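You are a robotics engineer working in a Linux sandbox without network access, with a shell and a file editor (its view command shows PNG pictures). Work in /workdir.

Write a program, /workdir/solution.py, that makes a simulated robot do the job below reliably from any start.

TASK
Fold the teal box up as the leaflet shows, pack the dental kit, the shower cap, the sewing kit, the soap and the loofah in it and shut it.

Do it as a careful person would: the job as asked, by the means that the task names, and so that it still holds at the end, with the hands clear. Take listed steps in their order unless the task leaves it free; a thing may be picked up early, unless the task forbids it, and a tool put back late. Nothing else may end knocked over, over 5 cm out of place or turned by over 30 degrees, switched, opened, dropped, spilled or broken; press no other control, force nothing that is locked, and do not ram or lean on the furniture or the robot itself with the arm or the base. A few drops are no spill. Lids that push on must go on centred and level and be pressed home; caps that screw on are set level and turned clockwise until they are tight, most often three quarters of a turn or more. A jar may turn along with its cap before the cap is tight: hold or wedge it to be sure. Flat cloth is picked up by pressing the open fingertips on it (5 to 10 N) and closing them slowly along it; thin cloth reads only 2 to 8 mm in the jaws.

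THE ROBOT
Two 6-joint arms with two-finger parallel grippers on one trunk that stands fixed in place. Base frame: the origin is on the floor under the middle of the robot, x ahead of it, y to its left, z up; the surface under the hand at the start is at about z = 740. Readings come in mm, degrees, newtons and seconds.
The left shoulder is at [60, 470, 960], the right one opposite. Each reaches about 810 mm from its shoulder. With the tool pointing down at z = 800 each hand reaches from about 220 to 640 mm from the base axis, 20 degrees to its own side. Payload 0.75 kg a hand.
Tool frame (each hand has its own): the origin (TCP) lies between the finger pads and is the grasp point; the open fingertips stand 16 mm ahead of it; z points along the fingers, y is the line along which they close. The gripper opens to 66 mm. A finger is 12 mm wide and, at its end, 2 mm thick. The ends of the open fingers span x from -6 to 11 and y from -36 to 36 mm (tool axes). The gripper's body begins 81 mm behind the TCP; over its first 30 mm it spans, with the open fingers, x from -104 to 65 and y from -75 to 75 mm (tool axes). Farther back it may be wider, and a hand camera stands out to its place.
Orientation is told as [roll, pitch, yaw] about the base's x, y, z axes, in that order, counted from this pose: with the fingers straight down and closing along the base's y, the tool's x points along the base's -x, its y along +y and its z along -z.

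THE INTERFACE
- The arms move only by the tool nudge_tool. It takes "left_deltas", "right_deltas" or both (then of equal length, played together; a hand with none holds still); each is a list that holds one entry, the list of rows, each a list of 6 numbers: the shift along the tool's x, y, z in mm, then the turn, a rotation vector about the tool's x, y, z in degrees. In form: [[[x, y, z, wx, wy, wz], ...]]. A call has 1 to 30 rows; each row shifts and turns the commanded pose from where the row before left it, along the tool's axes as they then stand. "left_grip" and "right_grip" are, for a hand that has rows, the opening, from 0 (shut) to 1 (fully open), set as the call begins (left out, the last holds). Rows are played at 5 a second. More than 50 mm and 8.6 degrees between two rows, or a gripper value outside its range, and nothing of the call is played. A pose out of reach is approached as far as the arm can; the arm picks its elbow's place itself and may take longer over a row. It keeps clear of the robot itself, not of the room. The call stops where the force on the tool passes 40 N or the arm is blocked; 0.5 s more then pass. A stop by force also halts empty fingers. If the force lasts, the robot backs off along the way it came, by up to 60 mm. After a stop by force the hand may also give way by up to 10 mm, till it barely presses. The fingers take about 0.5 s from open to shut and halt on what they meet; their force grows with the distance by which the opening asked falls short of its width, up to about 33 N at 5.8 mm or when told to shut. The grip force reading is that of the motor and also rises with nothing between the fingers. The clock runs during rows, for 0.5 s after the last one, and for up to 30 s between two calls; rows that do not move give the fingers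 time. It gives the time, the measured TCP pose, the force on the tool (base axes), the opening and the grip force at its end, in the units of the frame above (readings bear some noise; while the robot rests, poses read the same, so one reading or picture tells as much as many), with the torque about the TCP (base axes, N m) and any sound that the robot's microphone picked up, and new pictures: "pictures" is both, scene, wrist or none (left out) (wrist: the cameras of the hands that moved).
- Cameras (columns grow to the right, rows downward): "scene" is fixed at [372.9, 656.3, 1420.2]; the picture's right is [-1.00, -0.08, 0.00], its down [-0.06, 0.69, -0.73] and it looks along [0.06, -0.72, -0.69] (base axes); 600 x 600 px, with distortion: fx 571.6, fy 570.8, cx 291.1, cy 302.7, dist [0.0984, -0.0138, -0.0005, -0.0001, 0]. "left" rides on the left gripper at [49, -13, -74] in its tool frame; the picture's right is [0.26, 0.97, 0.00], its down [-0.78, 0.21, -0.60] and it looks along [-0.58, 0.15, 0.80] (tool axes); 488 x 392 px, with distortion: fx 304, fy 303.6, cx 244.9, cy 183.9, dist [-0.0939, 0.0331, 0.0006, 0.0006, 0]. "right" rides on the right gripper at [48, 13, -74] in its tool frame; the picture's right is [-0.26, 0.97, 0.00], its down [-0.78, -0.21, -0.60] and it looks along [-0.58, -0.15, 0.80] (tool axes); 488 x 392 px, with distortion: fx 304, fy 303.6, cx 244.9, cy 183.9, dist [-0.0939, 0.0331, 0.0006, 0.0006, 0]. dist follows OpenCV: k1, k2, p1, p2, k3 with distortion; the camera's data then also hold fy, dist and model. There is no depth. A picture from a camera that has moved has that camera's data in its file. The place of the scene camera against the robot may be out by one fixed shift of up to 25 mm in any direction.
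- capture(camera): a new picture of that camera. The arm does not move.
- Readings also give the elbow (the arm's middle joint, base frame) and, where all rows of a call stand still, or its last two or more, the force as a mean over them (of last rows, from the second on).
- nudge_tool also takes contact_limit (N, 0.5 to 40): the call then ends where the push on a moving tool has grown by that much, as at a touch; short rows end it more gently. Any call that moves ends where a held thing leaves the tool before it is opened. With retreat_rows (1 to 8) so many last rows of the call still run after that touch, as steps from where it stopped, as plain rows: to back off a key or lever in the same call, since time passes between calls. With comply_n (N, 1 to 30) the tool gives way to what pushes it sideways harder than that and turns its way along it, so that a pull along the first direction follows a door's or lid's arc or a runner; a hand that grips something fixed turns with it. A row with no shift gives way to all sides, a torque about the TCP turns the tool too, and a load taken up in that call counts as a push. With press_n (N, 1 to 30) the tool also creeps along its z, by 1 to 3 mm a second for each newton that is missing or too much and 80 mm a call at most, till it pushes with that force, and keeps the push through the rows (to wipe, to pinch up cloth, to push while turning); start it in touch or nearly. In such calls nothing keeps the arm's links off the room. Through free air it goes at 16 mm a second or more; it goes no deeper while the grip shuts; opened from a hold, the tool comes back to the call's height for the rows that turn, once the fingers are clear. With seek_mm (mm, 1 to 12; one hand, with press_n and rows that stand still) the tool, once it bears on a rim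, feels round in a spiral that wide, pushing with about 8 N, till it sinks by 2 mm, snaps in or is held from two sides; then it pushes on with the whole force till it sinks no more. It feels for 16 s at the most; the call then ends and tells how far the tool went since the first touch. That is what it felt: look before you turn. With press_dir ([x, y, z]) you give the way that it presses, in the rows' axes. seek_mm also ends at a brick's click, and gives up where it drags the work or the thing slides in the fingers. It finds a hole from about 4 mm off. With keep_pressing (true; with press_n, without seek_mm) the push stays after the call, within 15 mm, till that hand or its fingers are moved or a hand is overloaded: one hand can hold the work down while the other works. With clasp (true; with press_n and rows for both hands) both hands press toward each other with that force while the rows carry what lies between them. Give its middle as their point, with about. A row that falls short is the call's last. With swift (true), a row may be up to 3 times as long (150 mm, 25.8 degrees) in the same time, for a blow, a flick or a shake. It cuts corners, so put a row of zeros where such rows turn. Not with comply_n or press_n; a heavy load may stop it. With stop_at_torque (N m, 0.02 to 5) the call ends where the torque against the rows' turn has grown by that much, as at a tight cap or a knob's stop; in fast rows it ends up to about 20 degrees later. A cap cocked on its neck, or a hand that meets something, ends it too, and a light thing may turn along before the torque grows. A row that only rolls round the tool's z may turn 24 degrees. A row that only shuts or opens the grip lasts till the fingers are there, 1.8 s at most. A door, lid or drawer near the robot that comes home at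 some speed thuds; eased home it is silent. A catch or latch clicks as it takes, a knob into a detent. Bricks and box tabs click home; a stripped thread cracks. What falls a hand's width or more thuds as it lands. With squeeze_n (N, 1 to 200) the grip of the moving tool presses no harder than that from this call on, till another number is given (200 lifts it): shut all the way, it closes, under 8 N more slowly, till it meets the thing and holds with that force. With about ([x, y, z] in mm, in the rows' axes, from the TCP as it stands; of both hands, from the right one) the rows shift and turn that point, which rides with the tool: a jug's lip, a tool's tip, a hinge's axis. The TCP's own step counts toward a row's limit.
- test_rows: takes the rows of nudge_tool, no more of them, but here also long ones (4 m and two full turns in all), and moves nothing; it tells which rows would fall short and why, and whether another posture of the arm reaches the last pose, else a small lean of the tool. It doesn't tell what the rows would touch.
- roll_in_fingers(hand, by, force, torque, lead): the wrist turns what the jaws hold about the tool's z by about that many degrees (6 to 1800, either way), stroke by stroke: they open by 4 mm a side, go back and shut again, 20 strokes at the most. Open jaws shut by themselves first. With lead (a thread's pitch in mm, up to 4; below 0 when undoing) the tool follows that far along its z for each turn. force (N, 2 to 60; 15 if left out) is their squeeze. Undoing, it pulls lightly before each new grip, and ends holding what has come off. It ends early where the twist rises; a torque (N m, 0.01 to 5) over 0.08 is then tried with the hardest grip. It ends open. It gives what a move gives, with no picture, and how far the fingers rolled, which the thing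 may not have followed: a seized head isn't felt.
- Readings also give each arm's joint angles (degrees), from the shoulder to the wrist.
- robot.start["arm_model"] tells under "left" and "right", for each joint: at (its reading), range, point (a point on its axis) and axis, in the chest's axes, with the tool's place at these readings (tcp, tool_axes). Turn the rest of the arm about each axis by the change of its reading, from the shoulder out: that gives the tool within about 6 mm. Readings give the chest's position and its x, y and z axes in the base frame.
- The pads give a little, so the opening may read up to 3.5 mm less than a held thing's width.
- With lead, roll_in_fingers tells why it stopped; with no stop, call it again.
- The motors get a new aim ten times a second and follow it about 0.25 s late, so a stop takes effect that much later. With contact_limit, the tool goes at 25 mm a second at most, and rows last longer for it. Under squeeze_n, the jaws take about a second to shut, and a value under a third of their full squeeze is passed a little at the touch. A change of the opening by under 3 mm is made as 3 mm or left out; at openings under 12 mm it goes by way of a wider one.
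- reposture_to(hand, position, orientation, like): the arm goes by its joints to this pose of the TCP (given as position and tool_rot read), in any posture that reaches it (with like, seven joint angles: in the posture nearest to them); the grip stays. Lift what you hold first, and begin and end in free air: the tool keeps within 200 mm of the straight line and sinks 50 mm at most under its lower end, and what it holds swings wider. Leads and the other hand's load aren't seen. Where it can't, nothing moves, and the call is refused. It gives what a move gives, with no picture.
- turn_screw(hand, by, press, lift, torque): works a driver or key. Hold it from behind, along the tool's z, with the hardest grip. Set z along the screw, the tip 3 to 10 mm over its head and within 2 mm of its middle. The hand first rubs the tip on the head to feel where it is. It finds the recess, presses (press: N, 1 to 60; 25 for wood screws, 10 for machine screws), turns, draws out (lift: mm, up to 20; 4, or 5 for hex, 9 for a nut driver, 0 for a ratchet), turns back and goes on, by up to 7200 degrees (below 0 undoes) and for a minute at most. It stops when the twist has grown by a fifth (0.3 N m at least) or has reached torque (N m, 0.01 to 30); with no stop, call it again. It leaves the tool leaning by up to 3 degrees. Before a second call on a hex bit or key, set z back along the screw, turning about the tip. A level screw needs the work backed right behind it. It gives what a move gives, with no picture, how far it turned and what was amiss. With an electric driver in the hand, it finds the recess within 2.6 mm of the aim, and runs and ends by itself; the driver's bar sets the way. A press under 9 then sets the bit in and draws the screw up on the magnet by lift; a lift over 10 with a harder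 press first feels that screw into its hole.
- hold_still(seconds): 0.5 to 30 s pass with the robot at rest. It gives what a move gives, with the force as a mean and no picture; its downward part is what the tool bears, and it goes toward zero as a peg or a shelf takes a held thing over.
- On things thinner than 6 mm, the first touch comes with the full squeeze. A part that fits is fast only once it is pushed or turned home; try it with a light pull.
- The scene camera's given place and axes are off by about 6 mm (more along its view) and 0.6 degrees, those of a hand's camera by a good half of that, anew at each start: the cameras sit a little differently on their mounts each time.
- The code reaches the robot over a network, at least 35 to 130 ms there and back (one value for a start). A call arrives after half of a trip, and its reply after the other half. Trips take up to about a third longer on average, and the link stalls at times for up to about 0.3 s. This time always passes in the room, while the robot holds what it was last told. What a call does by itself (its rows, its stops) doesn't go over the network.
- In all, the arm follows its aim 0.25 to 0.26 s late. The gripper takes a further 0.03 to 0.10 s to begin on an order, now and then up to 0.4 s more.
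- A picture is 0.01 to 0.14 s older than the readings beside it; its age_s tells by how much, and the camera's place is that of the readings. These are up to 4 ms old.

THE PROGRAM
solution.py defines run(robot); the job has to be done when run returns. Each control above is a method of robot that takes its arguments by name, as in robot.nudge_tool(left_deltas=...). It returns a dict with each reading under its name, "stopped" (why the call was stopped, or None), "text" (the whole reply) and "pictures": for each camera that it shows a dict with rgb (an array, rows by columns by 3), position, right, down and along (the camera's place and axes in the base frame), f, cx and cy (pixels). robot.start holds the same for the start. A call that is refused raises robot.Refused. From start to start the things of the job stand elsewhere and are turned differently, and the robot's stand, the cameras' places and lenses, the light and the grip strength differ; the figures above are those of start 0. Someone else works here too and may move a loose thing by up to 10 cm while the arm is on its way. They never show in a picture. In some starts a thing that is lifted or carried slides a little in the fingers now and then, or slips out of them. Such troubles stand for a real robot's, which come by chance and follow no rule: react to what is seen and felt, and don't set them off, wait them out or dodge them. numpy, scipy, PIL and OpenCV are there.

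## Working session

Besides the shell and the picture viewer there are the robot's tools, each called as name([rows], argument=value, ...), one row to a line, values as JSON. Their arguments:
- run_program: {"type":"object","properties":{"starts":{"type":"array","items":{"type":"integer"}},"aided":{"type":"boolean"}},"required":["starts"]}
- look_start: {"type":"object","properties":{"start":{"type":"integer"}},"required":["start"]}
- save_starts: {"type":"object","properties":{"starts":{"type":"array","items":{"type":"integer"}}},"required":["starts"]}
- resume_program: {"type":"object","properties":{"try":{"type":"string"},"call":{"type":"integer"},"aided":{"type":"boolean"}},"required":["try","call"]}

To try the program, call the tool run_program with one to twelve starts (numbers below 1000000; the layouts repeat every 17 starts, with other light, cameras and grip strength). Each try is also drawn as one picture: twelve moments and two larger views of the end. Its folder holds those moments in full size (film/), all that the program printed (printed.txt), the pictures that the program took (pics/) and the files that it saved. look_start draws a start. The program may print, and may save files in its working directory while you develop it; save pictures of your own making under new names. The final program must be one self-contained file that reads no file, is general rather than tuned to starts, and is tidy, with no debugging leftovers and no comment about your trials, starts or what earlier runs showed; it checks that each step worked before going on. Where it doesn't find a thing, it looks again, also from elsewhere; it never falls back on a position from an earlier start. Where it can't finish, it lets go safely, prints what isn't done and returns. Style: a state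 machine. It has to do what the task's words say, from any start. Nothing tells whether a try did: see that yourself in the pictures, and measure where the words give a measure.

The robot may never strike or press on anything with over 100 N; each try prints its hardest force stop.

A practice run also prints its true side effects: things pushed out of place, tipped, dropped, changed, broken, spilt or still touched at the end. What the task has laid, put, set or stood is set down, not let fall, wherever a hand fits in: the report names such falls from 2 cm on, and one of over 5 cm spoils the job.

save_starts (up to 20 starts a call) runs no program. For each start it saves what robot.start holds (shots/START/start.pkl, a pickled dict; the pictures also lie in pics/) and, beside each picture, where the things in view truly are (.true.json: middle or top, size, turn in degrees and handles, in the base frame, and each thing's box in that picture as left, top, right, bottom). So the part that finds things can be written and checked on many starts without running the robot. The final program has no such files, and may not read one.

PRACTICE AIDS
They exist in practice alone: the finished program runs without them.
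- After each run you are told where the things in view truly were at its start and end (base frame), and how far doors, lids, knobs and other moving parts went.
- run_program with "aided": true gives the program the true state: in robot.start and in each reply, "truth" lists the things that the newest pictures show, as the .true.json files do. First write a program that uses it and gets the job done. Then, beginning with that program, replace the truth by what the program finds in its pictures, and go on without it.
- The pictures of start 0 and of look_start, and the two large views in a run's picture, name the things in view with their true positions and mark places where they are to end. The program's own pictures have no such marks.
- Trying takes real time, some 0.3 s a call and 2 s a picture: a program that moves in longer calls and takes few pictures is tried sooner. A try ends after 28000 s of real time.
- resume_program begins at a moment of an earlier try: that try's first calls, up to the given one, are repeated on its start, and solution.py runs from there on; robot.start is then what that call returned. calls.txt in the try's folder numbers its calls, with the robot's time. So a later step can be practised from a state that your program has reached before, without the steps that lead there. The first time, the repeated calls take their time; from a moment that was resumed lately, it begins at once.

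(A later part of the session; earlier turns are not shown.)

```bash
cd /workdir && cat src/p3_vision.py src/p4_motion.py
```

```text
# ------------------------------------------------------------------ seeing

def hulls(mask):
    """The mask with each patch filled out to its convex hull, over lettering and glare."""
    filled = np.zeros(mask.shape, np.uint8)
    joined = cv2.morphologyEx(np.uint8(mask), cv2.MORPH_CLOSE, np.ones((5, 5)))
    for patch in cv2.findContours(joined, cv2.RETR_EXTERNAL, cv2.CHAIN_APPROX_SIMPLE)[0]:
        cv2.fillConvexPoly(filled, cv2.convexHull(patch), 1)
    return filled > 0


class View:
    """A picture freed of its lens's distortion."""

    def __init__(self, camera, picture, arm=None):
        self.camera = camera
        self.K = np.array([[picture['f'], 0, picture['cx']], [0, picture.get('fy', picture['f']), picture['cy']], [0, 0, 1.]])
        rgb = cv2.undistort(np.ascontiguousarray(picture['rgb']), self.K, np.array(picture.get('dist', np.zeros(5)), float))
        self.rgb = cv2.GaussianBlur(rgb.astype(np.float32), (0, 0), .7)
        self.given = rigid(picture['position'], np.column_stack([picture[k] for k in ('right', 'down', 'along')]))
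        if arm:
            self.q, self.mount = arm.q, inv(arm.reported) @ self.given
        self.maps = {}

    def pose(self, errors):
        """Where the camera truly is, given the errors of its mount (6) and of its arm's joints (6)."""
        if self.camera == 'scene':
            return self.given @ twist(errors)
        return fk(self.camera, self.q + errors[6:]) @ self.mount @ twist(errors)

    def project(self, pose, points):
        p = (points - pose[:3, 3]) @ (pose[:3, :3] @ self.K.T)
        return p[..., :2] / np.maximum(p[..., 2:], 1e-3)

    def painted(self, paint):
        """How strongly each pixel shows the paint, and its verdict: 1 this paint, -1 another, about 0 if it cannot be told."""
        if paint not in self.maps:
            hue, saturation, value = cv2.split(cv2.cvtColor(self.rgb, cv2.COLOR_RGB2HSV))
            warm = self.rgb[..., 0] - self.rgb[..., 2]
            coloured = saturation * value > .25 * value + 5
            if paint is None:
                strength, mine = -value, (value < 110) & (warm > .22 * value + 2)
            else:
                strength = self.rgb @ np.float32(cosd(paint.hue - np.array([0, 120, 240])) * 2 / 3)
                mine = (abs(wrap(hue - paint.hue)) < paint.slack) & (saturation * value > paint.saturation * value + 4)
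            other = (value > 110) | (warm > .2 * value + 2) | coloured
            if paint and paint.glossy:
                other = np.where(other & (value < 230), 1, .2) * ~hulls(mine)
            self.maps[paint] = strength, np.where(mine, 1, -1. * other).astype(np.float32)
        return self.maps[paint]

    def edges(self, paint, pose, points, out, search):
        """The paint's borders near these silhouette points: which have one, where it is, and its normal (shorter from close by)."""
        strength, verdict = self.painted(paint)
        at = self.project(pose, points)
        normal = self.project(pose, points + .1 * out) - at
        coarse = np.clip(300 / norm(points - pose[:3, 3]), 1, 3)[:, None]
        normal *= coarse / (norm(normal)[:, None] + 1e-9)
        steps = np.arange(-search - 3, search + 3.1, .5)
        n = np.flatnonzero(((at > 0) & (at < verdict.shape[::-1])).all(1))
        x, y = np.moveaxis(at[n, None] + steps[:, None] * normal[n, None], -1, 0)
        s, v = map_coordinates(strength, [y, x], order=1), map_coordinates(verdict, [y, x], order=0)
        fall = s[:, 4:-8] - s[:, 8:-4]
        good = (v[:, :-12] > 0) & (v[:, 12:] < 0) & (fall > 6)
        good[:, 1:-1] &= (fall[:, 1:-1] >= fall[:, :-2]) & (fall[:, 1:-1] >= fall[:, 2:])
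        good[:, [0, -1]] = False
        k = np.where(good, fall / (1 + abs(steps[6:-6]) / search), 0).argmax(1)
        found = np.flatnonzero(k)
        n, k = n[found], k[found]
        a, b, c = (fall[found, k + i] for i in (-1, 0, 1))
        offset = steps[k + 6] + .25 * (a - c) / (a - 2 * b + c - 1e-6)
        return n, at[n] + offset[:, None] * normal[n], normal[n] / coarse[n] ** 2


class Sight:
    """Finds things in views, and the errors of the cameras' places along with them."""
    MOUNT, JOINTS, STAND = [4, 4, 7, .4, .4, .4], [1.5, .5, .5, 2, 2, 2], [15, 15, 15, .7, .7, .7]
    PRIOR = {'left': np.r_[MOUNT, JOINTS], 'right': np.r_[MOUNT, JOINTS], 'scene': np.array(STAND)}

    def __init__(self):
        self.errors = {camera: 0. * prior for camera, prior in self.PRIOR.items()}

    def pose(self, view):
        return view.pose(self.errors[view.camera])

    def match(self, paint, views, samples, state, radius, turn, step):
        """Tries places around a state; samples(eye) gives points that should show the paint and points that should not."""
        best = None
        for step in (step, step / 3):
            size = max(norm(np.concatenate(samples(state, self.pose(views[0])[:3, 3]))[:, :2] - state[:2]).mean(), step)
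            turns = np.linspace(-turn, turn, 2 * int(np.ceil(np.radians(turn) * size / step)) + 1)
            shifts = np.c_[grid(*[np.arange(-(radius // step), radius // step + 1) * step] * 2, [0])]
            score = np.zeros((len(turns), len(shifts)), np.float32)
            for view in views:
                pose = self.pose(view)
                blur = .4 * step * view.K[0, 0] / max(norm(state[:3] - pose[:3, 3]), 250)
                verdict = cv2.GaussianBlur(view.painted(paint)[1], (0, 0), blur)
                P = pose[:3, :3] @ view.K.T
                moved = np.float32((shifts + state[:3] - pose[:3, 3]) @ P)
                for sign, points in zip((1, -1), samples(state, pose[:3, 3])):
                    points = points[::1 + len(points) // 60] - state[:3]
                    for i, turned in enumerate(np.float32(apply(rot('z', turns), points) @ P)):
                        x, y, z = (moved[:, None, k] + turned[:, k] for k in range(3))
                        z = np.maximum(z, 1e-3)
                        score[i] += sign * cv2.remap(verdict, x / z, y / z, cv2.INTER_NEAREST).mean(1)
            i, j = np.unravel_index(score.argmax(), score.shape)
            state, best = state.copy(), score[i, j]
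            state[:2] += shifts[j, :2]
            state[3] += turns[i]
            radius, turn = step, min(turn, np.degrees(step / size))
        return state, best

    def find(self, shape, views, state, radius, turn, step):
        """The rough place of a shape within this radius and turn of a state, and how well it matches."""
        def samples(s, eye):
            frames = shape.frames(s)
            n, out = shape.silhouette(frames, eye)
            points = shape.rim_points(frames)[n]
            return points - .8 * step * out, points + .8 * step * out
        return self.match(shape.paint, views, samples, state, radius, turn, step)

    def find_leaflet(self, views, state, radius, turn):
        face = [apply(LEAFLET_FACE, np.c_[p, np.zeros(len(p))]) for p in (LEAFLET_INK, LEAFLET_PAPER)]
        return self.match(LEAFLET_PAINT, views, lambda s, eye: [apply(stand(s), p) for p in face], state, radius, turn, 9)

    def fit(self, shape, views, state, modes, searches, calibrate=False):
        """Fits a shape's silhouettes to the pictures, changing its state along the given modes.

        Gives the state, the share of each mode's uncertainty that remains, and the number of rim points that agree.
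        """
        cameras = list(self.errors) if calibrate else []
        z = np.concatenate([np.zeros(len(modes))] + [self.errors[c] / self.PRIOR[c] for c in cameras])
        cuts = np.cumsum([len(modes)] + [len(self.errors[c]) for c in cameras])

        def model(z):
            parts = np.split(z, cuts)
            errors = {**self.errors, **{c: e * self.PRIOR[c] for c, e in zip(cameras, parts[1:])}}
            frames = shape.frames(state + parts[0] @ modes)
            return frames, shape.rim_points(frames), [view.pose(errors[view.camera]) for view in views], errors

        def misses(z):
            _, points, poses, _ = model(z)
            return np.concatenate([((view.project(pose, points[n]) - at) * normal).sum(1)
                                   for view, pose, (n, at, normal) in zip(views, poses, seen)])

        for search in searches:
            frames, points, poses, _ = model(z)
            seen = []
            for view, pose in zip(views, poses):
                n, out = shape.silhouette(frames, pose[:3, 3])
                found, at, normal = view.edges(shape.paint, pose, points[n], out, search)
                seen.append((n[found], at, normal))
            r = misses(z)
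            J = np.column_stack([(misses(z + dz) - r) / .01 for dz in .01 * np.eye(len(z))])
            step = 0 * z
            for _ in range(6):
                weight = .3 / (1 + ((r + J @ step) / max(search / 4, .7)) ** 2) / max(search / 4, 1)
                H = J.T @ (weight[:, None] * J) + np.eye(len(z))
                step = -np.linalg.solve(H, J.T @ (weight * r) + z)
            z = z + step
        self.errors = model(z)[3]
        return state + z[:len(modes)] @ modes, np.sqrt(np.diag(inv(H)))[:len(modes)], int((abs(r + J @ step) < 1.5).sum())

    def follow(self, shape, views, state, radius, turn, bends=[]):
        """Where a shape is now: near its last place, unless it fits clearly better elsewhere within the radius."""
        step = min(14, shape.outlines[0].max() / 3)
        fits = [self.fit(shape, views, guess, shape.modes(x=8, y=8, yaw=4) + bends, (24, 16, 10, 6, 4, 3))
                for guess in (state, self.find(shape, views, state, radius, turn, step)[0])]
        near, far = self.agreement(shape, views, [f[0] for f in fits])
        return fits[int(far > near + max(.03 * abs(near), 2))]

    def agreement(self, shape, views, states):
        """For each state, the pixels of the shape's paint that it covers, less those of other colours."""
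        scores = np.zeros(len(states))
        for view in views:
            pose, verdict = self.pose(view), view.painted(shape.paint)[1][2::6, 2::6]
            y, x = np.nonzero(verdict)
            rays = np.c_[6 * x + 2, 6 * y + 2, np.ones(len(x))] @ (pose[:3, :3] @ inv(view.K)).T
            weight = np.clip((pose[2, 3] - TABLE - 50) / 220, .2, 1) ** 2
            scores += [weight * verdict[y, x] @ shape.covers(shape.frames(s), pose[:3, 3], rays) for s in states]
        return scores
# ------------------------------------------------------------------ moving

MID = (0, 0, TIP)
NO_LOAD = (0, 0, 0, *MID)


class Arm:
    """Turns wanted true tool poses and pushes into commands for soft joints with friction."""
    FRICTION = np.array([.17, .71, .48, .2, .23, .19])
    SAG = np.array([0, -.16, -.07, -.3, -.5, 0])
    STIFFNESS = np.radians([90, 255, 250, 45, 70, 20]) * 1000

    def __init__(self, name, reading):
        self.name = name
        self.offsets = np.zeros(6)
        self.opening = OPEN
        self.read(reading)
        self.restart()
        self.command = self.setpoint(self.aim, self.load)

    def read(self, reading):
        turn = Rotation.from_euler('xyz', reading[self.name + '_tool_rot'], degrees=True).as_matrix()
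        self.reported = rigid(reading[self.name + '_position'], turn) @ DOWN
        self.q = ik(self.name, self.reported)
        self.width = reading[self.name + '_gripper_width']
        self.force = np.linalg.norm(reading[self.name + '_wrist_force'])

    def restart(self):
        """After a stop the robot goes on from where it is."""
        self.command, self.sure = self.reported, False
        self.aim = self.pose()
        self.bias = np.zeros(3)
        self.way = np.zeros(6)
        self.load = np.array(NO_LOAD, float)
        self.last = self.q.copy()

    def pose(self):
        return fk(self.name, self.q + self.offsets)

    def error(self):
        return self.pose()[:3, 3] - self.aim[:3, 3]

    def trim(self):
        """Makes up for the error that the tool has in free air."""
        self.bias = self.bias - np.clip(self.error(), -6, 6)

    def setpoint(self, M, load):
        """The command that brings the tool to M while it pushes with a load (force, point in the tool frame)."""
        q = ik(self.name, shift(*self.bias) @ M)
        waist, elbow, fore, wrist, tool = links(self.name, q)
        points = np.array([F[:3, 3] for F in (waist, waist, elbow, fore, fore, fore)])
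        axes = np.array([F[:3, k] for F, k in ((waist, 2), (waist, 1), (waist, 1), (fore, 2), (fore, 1), (tool, 2))])
        masses = ((points[0] + points[2]) / 2, .8, 2), ((points[2] + points[3]) / 2, .7, 3), (points[3] + M[:3, :3] @ [-6, 0, 80], .8, 6)
        weight = sum(kg * np.cross(at - points, [0, 0, -9.81e-3]) * (np.arange(6) < n)[:, None] for at, kg, n in masses)
        give = np.cross(axes, apply(M, load[3:]) - points) @ load[:3] / self.STIFFNESS
        q -= self.offsets
        moved = abs(q - self.last) > .06
        self.way = np.where(moved, np.sign(q - self.last), self.way)
        self.last = np.where(moved, q, self.last)
        return fk(self.name, q + give + self.SAG * (weight * axes).sum(1) + self.FRICTION * self.way)

    def commands(self, path, load):
        """Commands along a path, over which the load changes evenly to the given one."""
        begin = self.load
        self.load = begin if load is None else np.array(load, float)
        out = [self.command]
        for i, M in enumerate(path):
            out += line(out[-1], self.setpoint(M, begin + (self.load - begin) * (i + 1) / len(path)), 49, 8.5)
        self.aim = path[-1]
        return out[1:]


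def route(hand, A, B, room, wanted=22):
    """Rows from A to B that keep room(poses) at the wanted mm, or at what the ends have; None if there are none."""
    rng = np.random.default_rng(0)
    t = np.linspace(0, 1, 25)[:, None]
    lifts = np.array([0, 40, 90, 150, 220])[:, None] * np.linspace(0, 1, 7)
    up, down = ik(hand, shift(z=lifts) @ A), ik(hand, shift(z=lifts[:, ::-1]) @ B)
    swerves = np.r_[np.zeros((1, 6)), rng.normal(size=(40, 6)) * [16, 12, 12, 20, 15, 30] * rng.uniform(.3, 1.3, (40, 1))]
    tries = np.array([np.r_[u[:-1], u[-1] + t * (d[0] - u[-1]) + np.sin(np.pi * t) * s, d[1:]] for u, d in zip(up, down) for s in swerves])
    poses = fk(hand, tries)
    turn = np.degrees(np.arccos(np.clip((np.einsum('...ij,...ij', poses[:, 1:, :3, :3], poses[:, :-1, :3, :3]) - 1) / 2, -1, 1)))
    rows = np.cumsum(np.c_[np.zeros(len(tries)), np.maximum(norm(np.diff(poses[..., :3, 3], axis=1)) / 42, turn / 7.6) + 1e-6], 1)
    first, last = room(np.array([A, B]))
    need = np.minimum(wanted, np.minimum(first + 3 * rows, last + 3 * (rows[:, -1:] - rows)) - 2)
    for batch in np.split(np.argsort(rows[:, -1]), [2, 12, 50]):
        for k in batch[(room(poses[batch]) >= need[batch]).all(1)][:1]:
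            at = np.linspace(0, rows[k, -1], int(rows[k, -1]) + 2)[1:]
            return list(fk(hand, np.column_stack([np.interp(at, rows[k], q) for q in tries[k].T])))


class Hands:
    """Both arms, with the cameras."""

    def __init__(self, robot):
        self.robot = robot
        self.arm = {h: Arm(h, robot.start) for h in HANDS}
        self.cargo = {h: np.zeros((0, 4)) for h in HANDS}
        self.clicks = 0
        self.take(robot.start)
        self.mount = {v.camera: v.mount for v in self.views if v.camera in HANDS}

    def take(self, reply):
        self.clicks += reply['text'].count('click')
        if 'left_position' in reply:
            self.readings = reply
            for arm in self.arm.values():
                arm.read(reply)
        self.views = [View(c, p, self.arm.get(c)) for c, p in (reply.get('pictures') or {}).items()]
        return reply

    def capture(self, *cameras):
        views = []
        for camera in cameras:
            self.take(self.robot.capture(camera=camera))
            views += self.views
        return views

    def settle(self, hand):
        """Rows are relative, and stops change the robot's command; in free air a move by the joints sets it anew."""
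        arm = self.arm[hand]
        if arm.sure and norm(arm.error()) < 5:
            return
        turn = Rotation.from_matrix((arm.command @ DOWN)[:3, :3]).as_euler('xyz', degrees=True)
        with contextlib.suppress(self.robot.Refused):
            self.take(self.robot.reposture_to(hand=hand, position=arm.command[:3, 3].tolist(), orientation=turn.tolist(),
                                              like=self.readings[hand + '_joint angles']))
            arm.sure = True

    def move(self, paths, loads={}, grips={}, **options):
        """Plays a path for each given hand; raises Blocked where the robot stops."""
        commands = {h: self.arm[h].commands(path, loads.get(h)) for h, path in paths.items()}
        n = max(map(len, commands.values()))
        for i in range(0, n, 30):
            args = {k: v for k, v in options.items() if v is not None}
            for h, c in commands.items():
                arm = self.arm[h]
                c = [arm.command] + (c + c[-1:] * (n - len(c)))[i:i + 30]
                args[h + '_deltas'] = [[untwist(inv(A) @ B).tolist() for A, B in zip(c, c[1:])]]
                arm.command = c[-1]
                if grips.get(h) is not None:
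                    args[h + '_grip'] = grips[h] / OPEN
                    arm.opening = grips[h]
            reply = self.take(self.robot.nudge_tool(**args))
            if reply['stopped'] or 'out of reach' in reply['text']:
                for h in paths:
                    if reply['stopped'] or h + ' hand out of reach' in reply['text']:
                        self.arm[h].restart()
                raise Blocked(reply['stopped'] or 'out of reach')
        return reply

    def go(self, hand, *goals, mm=25., deg=6., least=1, load=None, grip=None, **options):
        """Takes one hand through some poses in straight lines."""
        path = [self.arm[hand].aim]
        for goal in goals:
            path += line(path[-1], goal, mm, deg, least)
        return self.move({hand: path[1:]}, {hand: load}, {hand: grip}, **options)

    def stay(self, hand, rows, **options):
        return self.go(hand, self.arm[hand].aim, least=rows, **options)

    def room(self, hand, poses, blocks, other=None, opening=OPEN):
        """How far (mm) a hand at these poses keeps from its limits, the blocks and the other arm."""
        balls = arm_balls(hand, poses, np.r_[hand_balls(opening), self.cargo[hand]])
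        room = np.minimum(reach(hand, poses) + 8, gap(balls, blocks + [TABLE_TOP]))
        if other is not None:
            room = np.minimum(room, apart(arm_balls(hand, poses), arm_balls(OTHER[hand], other)) - 6)
        return room

    def rest(self, hand, blocks):
        """A pose on the hand's own side, out of the other's way."""
        x, y, z, spin = grid((270, 330, 400), (260, 340, 420, 500), (930, 1000), range(0, 360, 30)).T
        poses = shift(x, y * np.sign(SHOULDER[hand][1]), z) @ rot('z', spin) @ DOWN
        return poses[np.argmax(np.minimum(self.room(hand, poses, blocks), 40) + y / 30 - self.effort(hand, poses) / 4)]

    def travel(self, goals, blocks, grips={}):
        """Takes one hand or both through free air to their goals, by way of their rests if need be."""
        if self.cross(goals, blocks, grips):
            return
        for h in goals:
            self.cross({h: self.rest(h, blocks)}, blocks, {})
        if not self.cross(goals, blocks, grips):
            raise Failed('no free way for the ' + ' and '.join(goals) + ' hand')

    def cross(self, goals, blocks, grips):
        """Moves the hands together if they can, else in turn; tells whether there was a way."""
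        now = {h: self.arm[h].aim for h in HANDS}
        opening = {h: max(self.arm[h].opening, grips.get(h, 0)) for h in HANDS}

        def way(h, other):
            if other is None or apart(arm_balls(h, goals[h]), arm_balls(OTHER[h], other)) > 8:
                return route(h, now[h], goals[h], lambda poses: self.room(h, poses, blocks, other, opening[h]))

        def plans():
            if len(goals) == 2:
                paths = {h: way(h, None) for h in HANDS}
                if all(paths.values()):
                    n = max(map(len, paths.values()))
                    balls = [arm_balls(h, np.array(p + p[-1:] * (n - len(p)))) for h, p in paths.items()]
                    room = apart(*balls)
                    if room.min() >= min(35, room[0] - 1, room[-1] - 1):
                        yield [paths]
                for h, g in OTHER.items():
                    yield [{h: way(h, now[g])}, {g: way(g, goals[h])}]
            else:
                yield [{h: way(h, now[OTHER[h]]) for h in goals}]

        for plan in plans():
            if all(all(paths.values()) for paths in plan):
                for h in goals:
                    self.arm[h].bias = np.zeros(3)
                for paths in plan:
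                    self.move({h: p + p[-1:] for h, p in paths.items()}, dict.fromkeys(paths, NO_LOAD), grips)
                    for h in paths:
                        self.settle(h)
                return True
        return False

    def outlooks(self, hand, target, distances):
        """Tool poses from which the hand's camera looks down at a point."""
        heading, lean, spin, distance = grid(range(0, 360, 45), (8, 25, 42), range(0, 360, 30), distances).T
        M = rot('z', heading) @ rot('y', lean) @ rot('z', spin) @ DOWN
        camera = M @ self.mount[hand]
        M[:, :3, 3] = target - camera[:, :3, 3] - distance[:, None] * camera[:, :3, 2]
        return M[camera[:, 2, 2] < -.55]

    def effort(self, hand, poses):
        """About how many rows it takes to get to these poses."""
        arm = self.arm[hand]
        return (abs(ik(hand, poses) - ik(hand, arm.aim)) / [5, 5, 6, 9, 8, 8]).max(-1)
```

```bash
cd /workdir && cat src/p5_strokes.py src/p7_pack.py
```

```text
# ------------------------------------------------------------------ the folds
# A stroke is given in the frame of a crease: u across it and out, v along it, w up.

OUTER, INNER = (0, OPEN / 2, TIP), (0, -OPEN / 2 - 1, TIP)
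ACROSS = rigid((0, 0, 0), [[0, 1, 0], [1, 0, 0], [0, 0, -1]])
ROLL = 16

# The hand goes through the poses while its point pushes with the force; then it does what the duty names.
Move = namedtuple('Move', 'poses force point grip mm rows duty')


def move(*poses, force=(0, 0, 0), point=OUTER, grip=None, mm=6, rows=1, duty=None):
    return Move(poses, np.array(force, float), np.array(point, float), grip, mm, rows, duty)


def pad(u, v, w, lean=0, roll=0, yaw=0, point=OUTER):
    """The tool pose that has this point of a finger at u, v, w, with the jaws across the crease."""
    return shift(u, v, w) @ rot('z', yaw) @ rot('x', roll) @ rot('y', lean) @ ACROSS @ shift(*-np.array(point, float))


def at_rest(angle):
    """The angle to which a crease springs back from this one."""
    return .585 * angle - 4.5


def corner(s):
    """The corner of the fingertip that has got under the card."""
    return 6 * s, OPEN / 2, TIP - 12 * sind(ROLL)


def on_edge(u, w, lean, s):
    return pad(u, 12.5 * s, w, lean, -ROLL * s, 10 * s, corner(s))


def on_face(r, angle, s, lean=7):
    lean, roll = np.interp(angle, (105, 165), (lean, max(25, lean + 8))), np.interp(angle, (105, 165), (ROLL, 10))
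    return pad(r * cosd(angle) + 1.5 * sind(angle), 6 * s, 1.5 + r * sind(angle) - 1.5 * cosd(angle), lean, -roll * s)


def get_under(length, s, push, lean=7):
    """One corner of a fingertip lifts the card's edge by friction, and the other walks in under it."""
    first, u, w = (-6 * s, OPEN / 2, TIP), length - push / 4, 12 * sind(ROLL)

    def at(u, w, roll, yaw=-10):
        return pad(u, 0, w, lean, roll * s, yaw * s, first)

    return [move(at(length + 12, 45, 3), grip=OPEN),
            move(at(length + 8, 12, 3), mm=9, duty='aim'),
            move(at(length + 7, 0, 3), mm=4),
            move(force=(0, 0, -6), point=first, rows=2, duty='feel'),
            move(at(length + 7, 2, 3), at(length + 1, -.5, 3), point=first, mm=2),
            move(at(u, 0, 3), force=(-push, 0, -4), point=first, mm=2, rows=3, duty='edge'),
            move(at(u, w / 2, -ROLL / 2), force=(-push, 0, -3), point=first, duty='stay low'),
            move(at(u, w, -ROLL), force=(-push, 0, -3), point=first, duty='stay low'),
            move(at(u, w, -ROLL, 0), on_edge(u, w + 1, lean, s), force=(-push, 0, 0), point=corner(s), mm=25, duty='rise')]


def lift(length, start, s, push, lean):
    """Raises a panel by its edge from where it rests to 55 degrees."""
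    def at(angle, out=0):
        return on_edge((length - 2) * cosd(angle) + 1.5 * sind(angle) + out, length * sind(angle), lean + min(8, angle / 1.5), s)

    first = np.degrees(5 / length)
    if start < first:
        moves = get_under(length, s, push, lean)
    else:
        below = max(min(start, 55) - 2 * first, first / 2)
        moves = [move(shift(z=55) @ at(below, 12), grip=OPEN), move(at(below, 12), mm=12)]
    angles = [a for a in (2 * first, 3.2 * first, 25, 35, 45, 55) if a > min(start, 54)]
    return moves + [move(*map(at, angles), force=(-.8 * push, 0, 0), point=corner(s), mm=length / 13)]


def bend(length, r, start, top, press, s, lean):
    """Folds a short panel over to the top angle, so that it springs back to about upright."""
    moves = lift(length, start, s, 10, lean)
    for angles, force in (((78,), (-5, 0, -1)), ((95, 115), (-6, 0, -3)), ((130, 145), (-4, 0, -6)), ((160, 176), (-1, 0, -press))):
        if angles[0] < top:
            moves.append(move(*[on_face(r, min(a, top), s, lean) for a in angles], force=force))
    last = moves[-1]
    back = [on_face(r, a, s, lean) for a in (150, 125, 100, 80, 60) if at_rest(top) - 30 < a < top]
    return moves + [move(force=last.force, rows=10, duty='gauge'), move(*back, mm=10), move(shift(z=60) @ back[-1], mm=25)]


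def twist_ear(start, turn, tilt):
    """Pinches an ear by its upper edge and twists it far round; u, v, w are those of its upright hinge."""
    def at(angle, w=38):
        return rot('z', angle * turn) @ pad(0, 40 * turn, w, roll=tilt * turn, point=MID)

    start = min(start + 15, 80) if start > 10 else -20
    return [move(at(start, 85), grip=60 if start < 60 else 36),
            move(at(start, 62), mm=9, duty='aim'),
            move(at(start), mm=9),
            move(grip=0, rows=3, duty='pinched'),
            move(*map(at, np.linspace(start, 168, 12)[1:]), mm=25),
            move(rows=8, duty='pinched'),
            move(*map(at, np.linspace(168, 90, 6)[1:]), mm=25),
            move(grip=30, rows=2),
            move(at(90, 95), mm=25)]


def raise_front(front, turn, s):
    """Breaks the double crease at the top of the front wall, then raises the wall."""
    def at(u, w, lean):
        return pad(u, 6 * s, w, lean, -8 * s)

    if turn > 25:
        u = max(51 * cosd(front) + 57 * cosd(front + turn), 56) + 14
        moves = [move(at(u, 90, 8), grip=OPEN), move(at(u, 22, 8), at(62, 30, 5), mm=10)]
    else:
        moves = get_under(107.7, s, 7) + [
            move(on_edge(105, 12, 10, s), on_edge(102, 24, 15, s), on_edge(96, 36, 15, s), force=(-5, 0, 0), point=corner(s), mm=5),
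            move(on_edge(84, 40, 8, s), on_edge(74, 38, 5, s), force=(-7, 0, -2), point=corner(s), mm=5)]
    return moves + [move(at(55, 37, 0), at(33, 32, 4), force=(-6, 0, -2), mm=5),
                    move(force=(-5, 0, -2), rows=3),
                    move(at(50, 35, 6), at(74, 28, 12), at(68, 12, 20), mm=9),
                    move(at(58, 4, 22), force=(-5, 0, -1), mm=5),
                    move(at(56, 9, 22), at(53, 17, 22), force=(-7, 0, 3), mm=5),
                    move(at(48, 29, 22), at(40, 39, 22), at(27, 49, 22), force=(-7, 0, -1.5), mm=5),
                    move(at(50, 40, 18), at(66, 28, 12), mm=12),
                    move(at(70, 110, 12), mm=25)]


def roll_over(front, roll):
    """One finger holds the front wall upright while the other rolls the inner wall over the ears and into the slots."""
    def outer(u, w, lean, opening):
        return pad(u, 0, w, lean, roll, point=(0, opening / 2, TIP))

    def under(angle):
        r = np.interp(angle, (20, 85), (46, 41))
        return outer(r * cosd(angle), 1.5 + r * sind(angle), np.interp(angle, (10, 85), (20, 42)), OPEN)

    def astride(opening, w, lean=0, u=1.5, force=(0, 0, 0), **options):
        return move(outer(u, w, lean, max(opening, 10)), grip=opening, force=force, point=MID, **options)

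    start = np.clip(front - 12, 8, 50)
    clear = under(start) @ shift(y=9)
    return [move(clear @ shift(z=-85), grip=OPEN),
            move(clear @ shift(z=-55), mm=10, duty='aim'),
            move(clear, mm=12),
            move(*map(under, np.linspace(start, 85, 7)), force=(-5, 0, 0)),
            *[astride(opening, 42, 42, 3, (-5, 0, -1)) for opening in (59, 52, 45, 39)],
            astride(39, 43, 24, 2, (-4, 0, -2)),
            astride(39, 37, 4, force=(-2, 0, -6)),
            astride(32, 30, force=(-2, 0, -8), rows=3),
            astride(32, 5, force=(-2, 0, -7), mm=4),
            astride(22, 5, force=(-1, 0, -4), rows=3),
            astride(13, 5, force=(0, 0, -3), rows=3),
            astride(0, 5, rows=3),
            move(outer(1.5, 5, 7, 10), outer(1.5, 5, -10, 10), point=MID, grip=0, rows=6, duty='click'),
            move(rows=2, duty='gripped'),
            move(grip=30, rows=2),
            move(outer(1.5, 20, 0, 10), outer(1.5, 80, 0, 10), mm=20)]


def press_home(v, roll):
    """Presses the top of the front wall down until its tabs click."""
    def at(w):
        return pad(-4.5, v, w + 2 * abs(sind(roll)), 0, roll, 90, MID)

    return ([move(at(85), grip=0), move(at(65), mm=10), move(at(55), mm=4)] +
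            [move(force=(0, 0, -n), point=MID, rows=4) for n in (12, 22)] + [move(at(65), mm=5), move(at(110), mm=25)])


def tip_up(start, lean, roll):
    """Bends the crease of the back wall, which is held flat, by pushing the tray over by its front wall."""
    def at(angle, out=0):
        return shift(*apply(rot('y', angle), (-175 - out, 0, 35))) @ pad(0, 0, 1.5, -np.interp(angle, (0, 90), (40, lean)), roll, point=MID)

    def push(*angles, force=8, **options):
        return move(*map(at, angles), force=apply(rot('y', angles[-1]), (force, 0, 0)), point=MID, **options)

    moves = [move(shift(z=60) @ at(start, 16), grip=0), move(at(start, 16), mm=12, duty='aim'), move(at(start), mm=4), push(start, rows=3)]
    moves += [push(a - 10, a, mm=11) for a in (15, 35, 55, 75, 92) if a > start + 10]
    return moves + [push(93, rows=8), push(85, 75, 65, force=6, mm=14), push(55, 45, force=4, mm=12),
                    move(at(45, 12), mm=4), move(shift(z=50) @ at(45, 30), mm=25)]


def shut_lid(back, lid, roll):
    """Draws the lid over by its far corner, squeezes the flap in behind the front wall and presses the lid home."""
    def on(back, lid, inset, lean=0, opening=OPEN):
        a = back + lid
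        u = 51.1 * cosd(back) + (163.1 - inset) * cosd(a) + 1.5 * sind(a)
        w = 1.5 + 51.1 * sind(back) + (163.1 - inset) * sind(a) - 1.5 * cosd(a)
        return pad(u, 0, w, lean, roll, point=(0, opening / 2 + 1, TIP))

    def hook(back, lid):
        return shift(z=-22) @ on(back, lid, 0) if back + lid < 90 else on(back, lid, 24)

    def tuck(angle, opening, force=(0, 0, 0), **options):
        angle = max(angle, back + lid)
        return move(on(87, angle - 87, 50, 149 - angle + .6 * (opening - 49), opening), grip=opening, force=force, point=MID, mm=4, **options)

    swing = [(b, l) for b, l in ((55, 3), (65, 7), (75, 10), (85, 12), (90, 22), (90, 34), (90, 43), (90, 52)) if b + l > back + lid]
    if swing:
        start = shift(10) @ hook(back, lid)
        moves = [move(shift(z=80) @ start, grip=OPEN), move(start, mm=15), move(*[hook(*k) for k in swing], force=(-1, 0, -.5), mm=16)]
    else:
        moves = [move(shift(z=70) @ on(back, lid, 50), grip=OPEN), move(shift(z=25) @ on(back, lid, 50), mm=12)]
    if back + lid < 170:
        moves += [tuck(145, OPEN, np.multiply((1.5, 0, -1.5), bool(swing)), duty='aim'),
                  tuck(148, 58, (4, 0, -2.5), rows=4),
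                  tuck(150, 49, (6, 0, -3.5), rows=4, duty='squeeze'),
                  tuck(154, 49, (6, 0, -3), rows=3, duty='squeeze'),
                  tuck(159, 49, (6, 0, -3), rows=3),
                  tuck(169, 49, (6, 0, -2), duty='sunk'),
                  tuck(170, OPEN, (0, 0, -1))]
    return moves + [move(on(90, 85, 48, 5), force=(0, 0, -1.5), mm=4, rows=3, duty='aim'),
                    move(on(90, 89.5, 48, 7), force=(0, 0, -1.5), mm=3),
                    move(force=(0, 0, -1.5), rows=20, duty='release'),
                    move(shift(z=8) @ on(90, 90, 48, 7), mm=4),
                    move(shift(z=90) @ on(90, 90, 48, 7), mm=25)]
# ------------------------------------------------------------------ packing

LONG_SLOTS = np.array([(0., 58)])
SHORT_SLOTS = grid((-42, 42), (17, -38))
PICK_PLAY, PUT_PLAY, STRETCHED = 18, 7, 9
FLOOR = (np.array([0, 5., 0]), np.array([91., 76, 0]))

Item = namedtuple('Item', 'shape state')
Transfer = namedtuple('Transfer', 'hand grip width goal')


def item_grips(shape):
    """Poses that take an item by two of its sides, in its own frame, with the width between the jaws and a cost.

    Grips that lean or lie off the middle reach farther, and cost more than STRETCHED.
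    """
    options = [(axis, roll, off, lean, flip) for axis in (0, 1) if shape.size[axis] < OPEN - 8
               for roll, off, lean, flip in itertools.product(range(-48, 49, 12), (0, .15, .3), (0, -13, 13), (0, 180))
               if (abs(roll) > 30 or not off and not lean) and (shape.size[axis] < 35 or not lean)]
    axis, roll, off, lean, flip = np.array(options).T
    width, length = shape.size[axis.astype(int)], shape.size[1 - axis.astype(int)]
    height = np.maximum(shape.size[2] / 2, 3 + 8 * cosd(roll) + 6 * abs(sind(roll))) + 18 * abs(sind(lean))
    poses = (rot('z', 90 * axis) @ shift(0, -off * length * np.sign(roll), height) @ rot('y', lean) @ rot('x', roll)
             @ ACROSS @ shift(z=8 - TIP) @ rot('z', flip))
    stretch = 20 * off + abs(lean) / 3
    return poses, width, abs(roll) / 8 + np.maximum(width - 48, 0) / 4 + stretch + STRETCHED * (stretch > 0)


def outline_points(shape):
    return shape.rim[shape.rim[:, 2] == 0][::2] + [0, 0, shape.size[2] / 2]


def in_box(item, box):
    """Whether an item lies on the floor of the box."""
    points = apply(inv(stand(box)) @ stand(item.state), outline_points(item.shape))
    return (abs(points - FLOOR[0])[:, :2] < FLOOR[1][:2] + 4).all()


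def straddles(room, hand, poses, opening, blocks):
    """The room (mm) for a hand that comes straight down to these poses among the blocks."""
    margin = room.free(hand, poses, opening, False)
    for z in (0, 20, 45):
        ok = margin >= ENOUGH
        raised = shift(z=z) @ poses[ok]
        margin[ok] = np.minimum(margin[ok], np.minimum(reach(hand, raised), 11 + 2 * gap(placed(hand_balls(opening), raised), blocks)))
    return margin


def berths(item, box, packed):
    """Free places for an item on the floor of the box, each with a cost."""
    slots = LONG_SLOTS if item.shape.size[0] > 100 else SHORT_SLOTS
    offsets = grid(range(-12, 13, 4), range(-12, 13, 6), range(0, 360, 90))
    if len(slots) == 1:
        offsets = grid((-10, 0, 10), (*range(-120, -100, 5), -8, -4, 0, 4), (0, 180))
    x, y, yaw = np.concatenate([offsets + [*slot, 0] for slot in slots]).T
    places = stand(box) @ shift(x, y, 3) @ rot('z', yaw)
    points = apply(places, outline_points(item.shape))
    walls = (FLOOR[1][:2] - abs(apply(inv(stand(box)), points) - FLOOR[0])[..., :2]).min((1, 2))
    clear = np.minimum(walls, gap((points, 0), packed))
    cost = np.tile(norm(offsets[:, :2]), len(slots)) / 2 + 8 * (yaw % 180 > 0) - np.minimum(clear, 8) - y / 40
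    return places[clear >= 4], cost[clear >= 4]


def ratings(room, shape, blocks, places, play, wanted=True):
    """How well each hand, with each (wanted) grip, gets at an item at each of the places."""
    grips, widths, costs = item_grips(shape)
    margins = np.zeros((len(HANDS), len(grips), len(places)))
    for h, k in np.argwhere(np.broadcast_to(wanted, margins.shape[:2])):
        margins[h, k] = straddles(room, HANDS[h], places @ grips[k], min(OPEN, widths[k] + play), blocks)
    return np.where(margins >= ENOUGH, np.minimum(margins, 20) - costs[:, None] / 2, -np.inf)


def picks(room, shape, blocks, pose):
    """The ratings for taking an item from this pose; a hand stretches only if it has to."""
    rating = ratings(room, shape, blocks, pose[None], PICK_PLAY)
    plain = item_grips(shape)[2][:, None] < STRETCHED
    return np.where(plain | ~(np.isfinite(rating) & plain).any(1, keepdims=True), rating, -np.inf)


def slot_share(room, shape, pose, blocks, box, places):
    """For each place of the box, the share of the slots to which one hand can take an item from this pose."""
    grips, widths, _ = item_grips(shape)
    slots = LONG_SLOTS if shape.size[0] > 100 else SHORT_SLOTS
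    spots = (shift(*slots.T, 3)[:, None] @ rot('z', np.arange(0, 360, 90 if len(slots) > 1 else 180)))
    reached = np.zeros((len(places), len(slots)), bool)
    for h, k in np.argwhere(np.isfinite(picks(room, shape, blocks, pose)[..., 0])):
        poses = spots @ grips[k]
        clear = gap(placed(hand_balls(widths[k] + PUT_PLAY), poses), BOX.blocks(box, ['base'])) > 0
        reached |= ((reach(HANDS[h], places[:, None, None] @ poses) > ENOUGH + 4) & clear).any(-1)
    return reached.mean(1)


def transfer(room, item, blocks, goals, costs, stopovers):
    """The best way to take an item to one of the goals or, failing that, to a stopover from which it can be done."""
    grips, widths, grip_costs = item_grips(item.shape)
    pick = picks(room, item.shape, blocks, stand(item.state))
    score = pick + ratings(room, item.shape, blocks, goals, PUT_PLAY, np.isfinite(pick[..., 0])) - costs
    if np.isfinite(pick).any() and not np.isfinite(score).any():
        put = ratings(room, item.shape, blocks, goals, PUT_PLAY, grip_costs < STRETCHED) - costs
        goals, there = stopovers, ratings(room, item.shape, blocks, stopovers, PICK_PLAY, np.isfinite(pick[..., 0]) | np.isfinite(put).any(-1))
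        onward = (there + put.max(-1, keepdims=True, initial=-np.inf)).max((0, 1))
        score = pick + there + onward - norm(goals[:, :2, 3] - item.state[:2]) / 60
    if np.isfinite(score).any():
        h, k, n = np.unravel_index(score.argmax(), score.shape)
        return Transfer(HANDS[h], grips[k], widths[k], goals[n])
```

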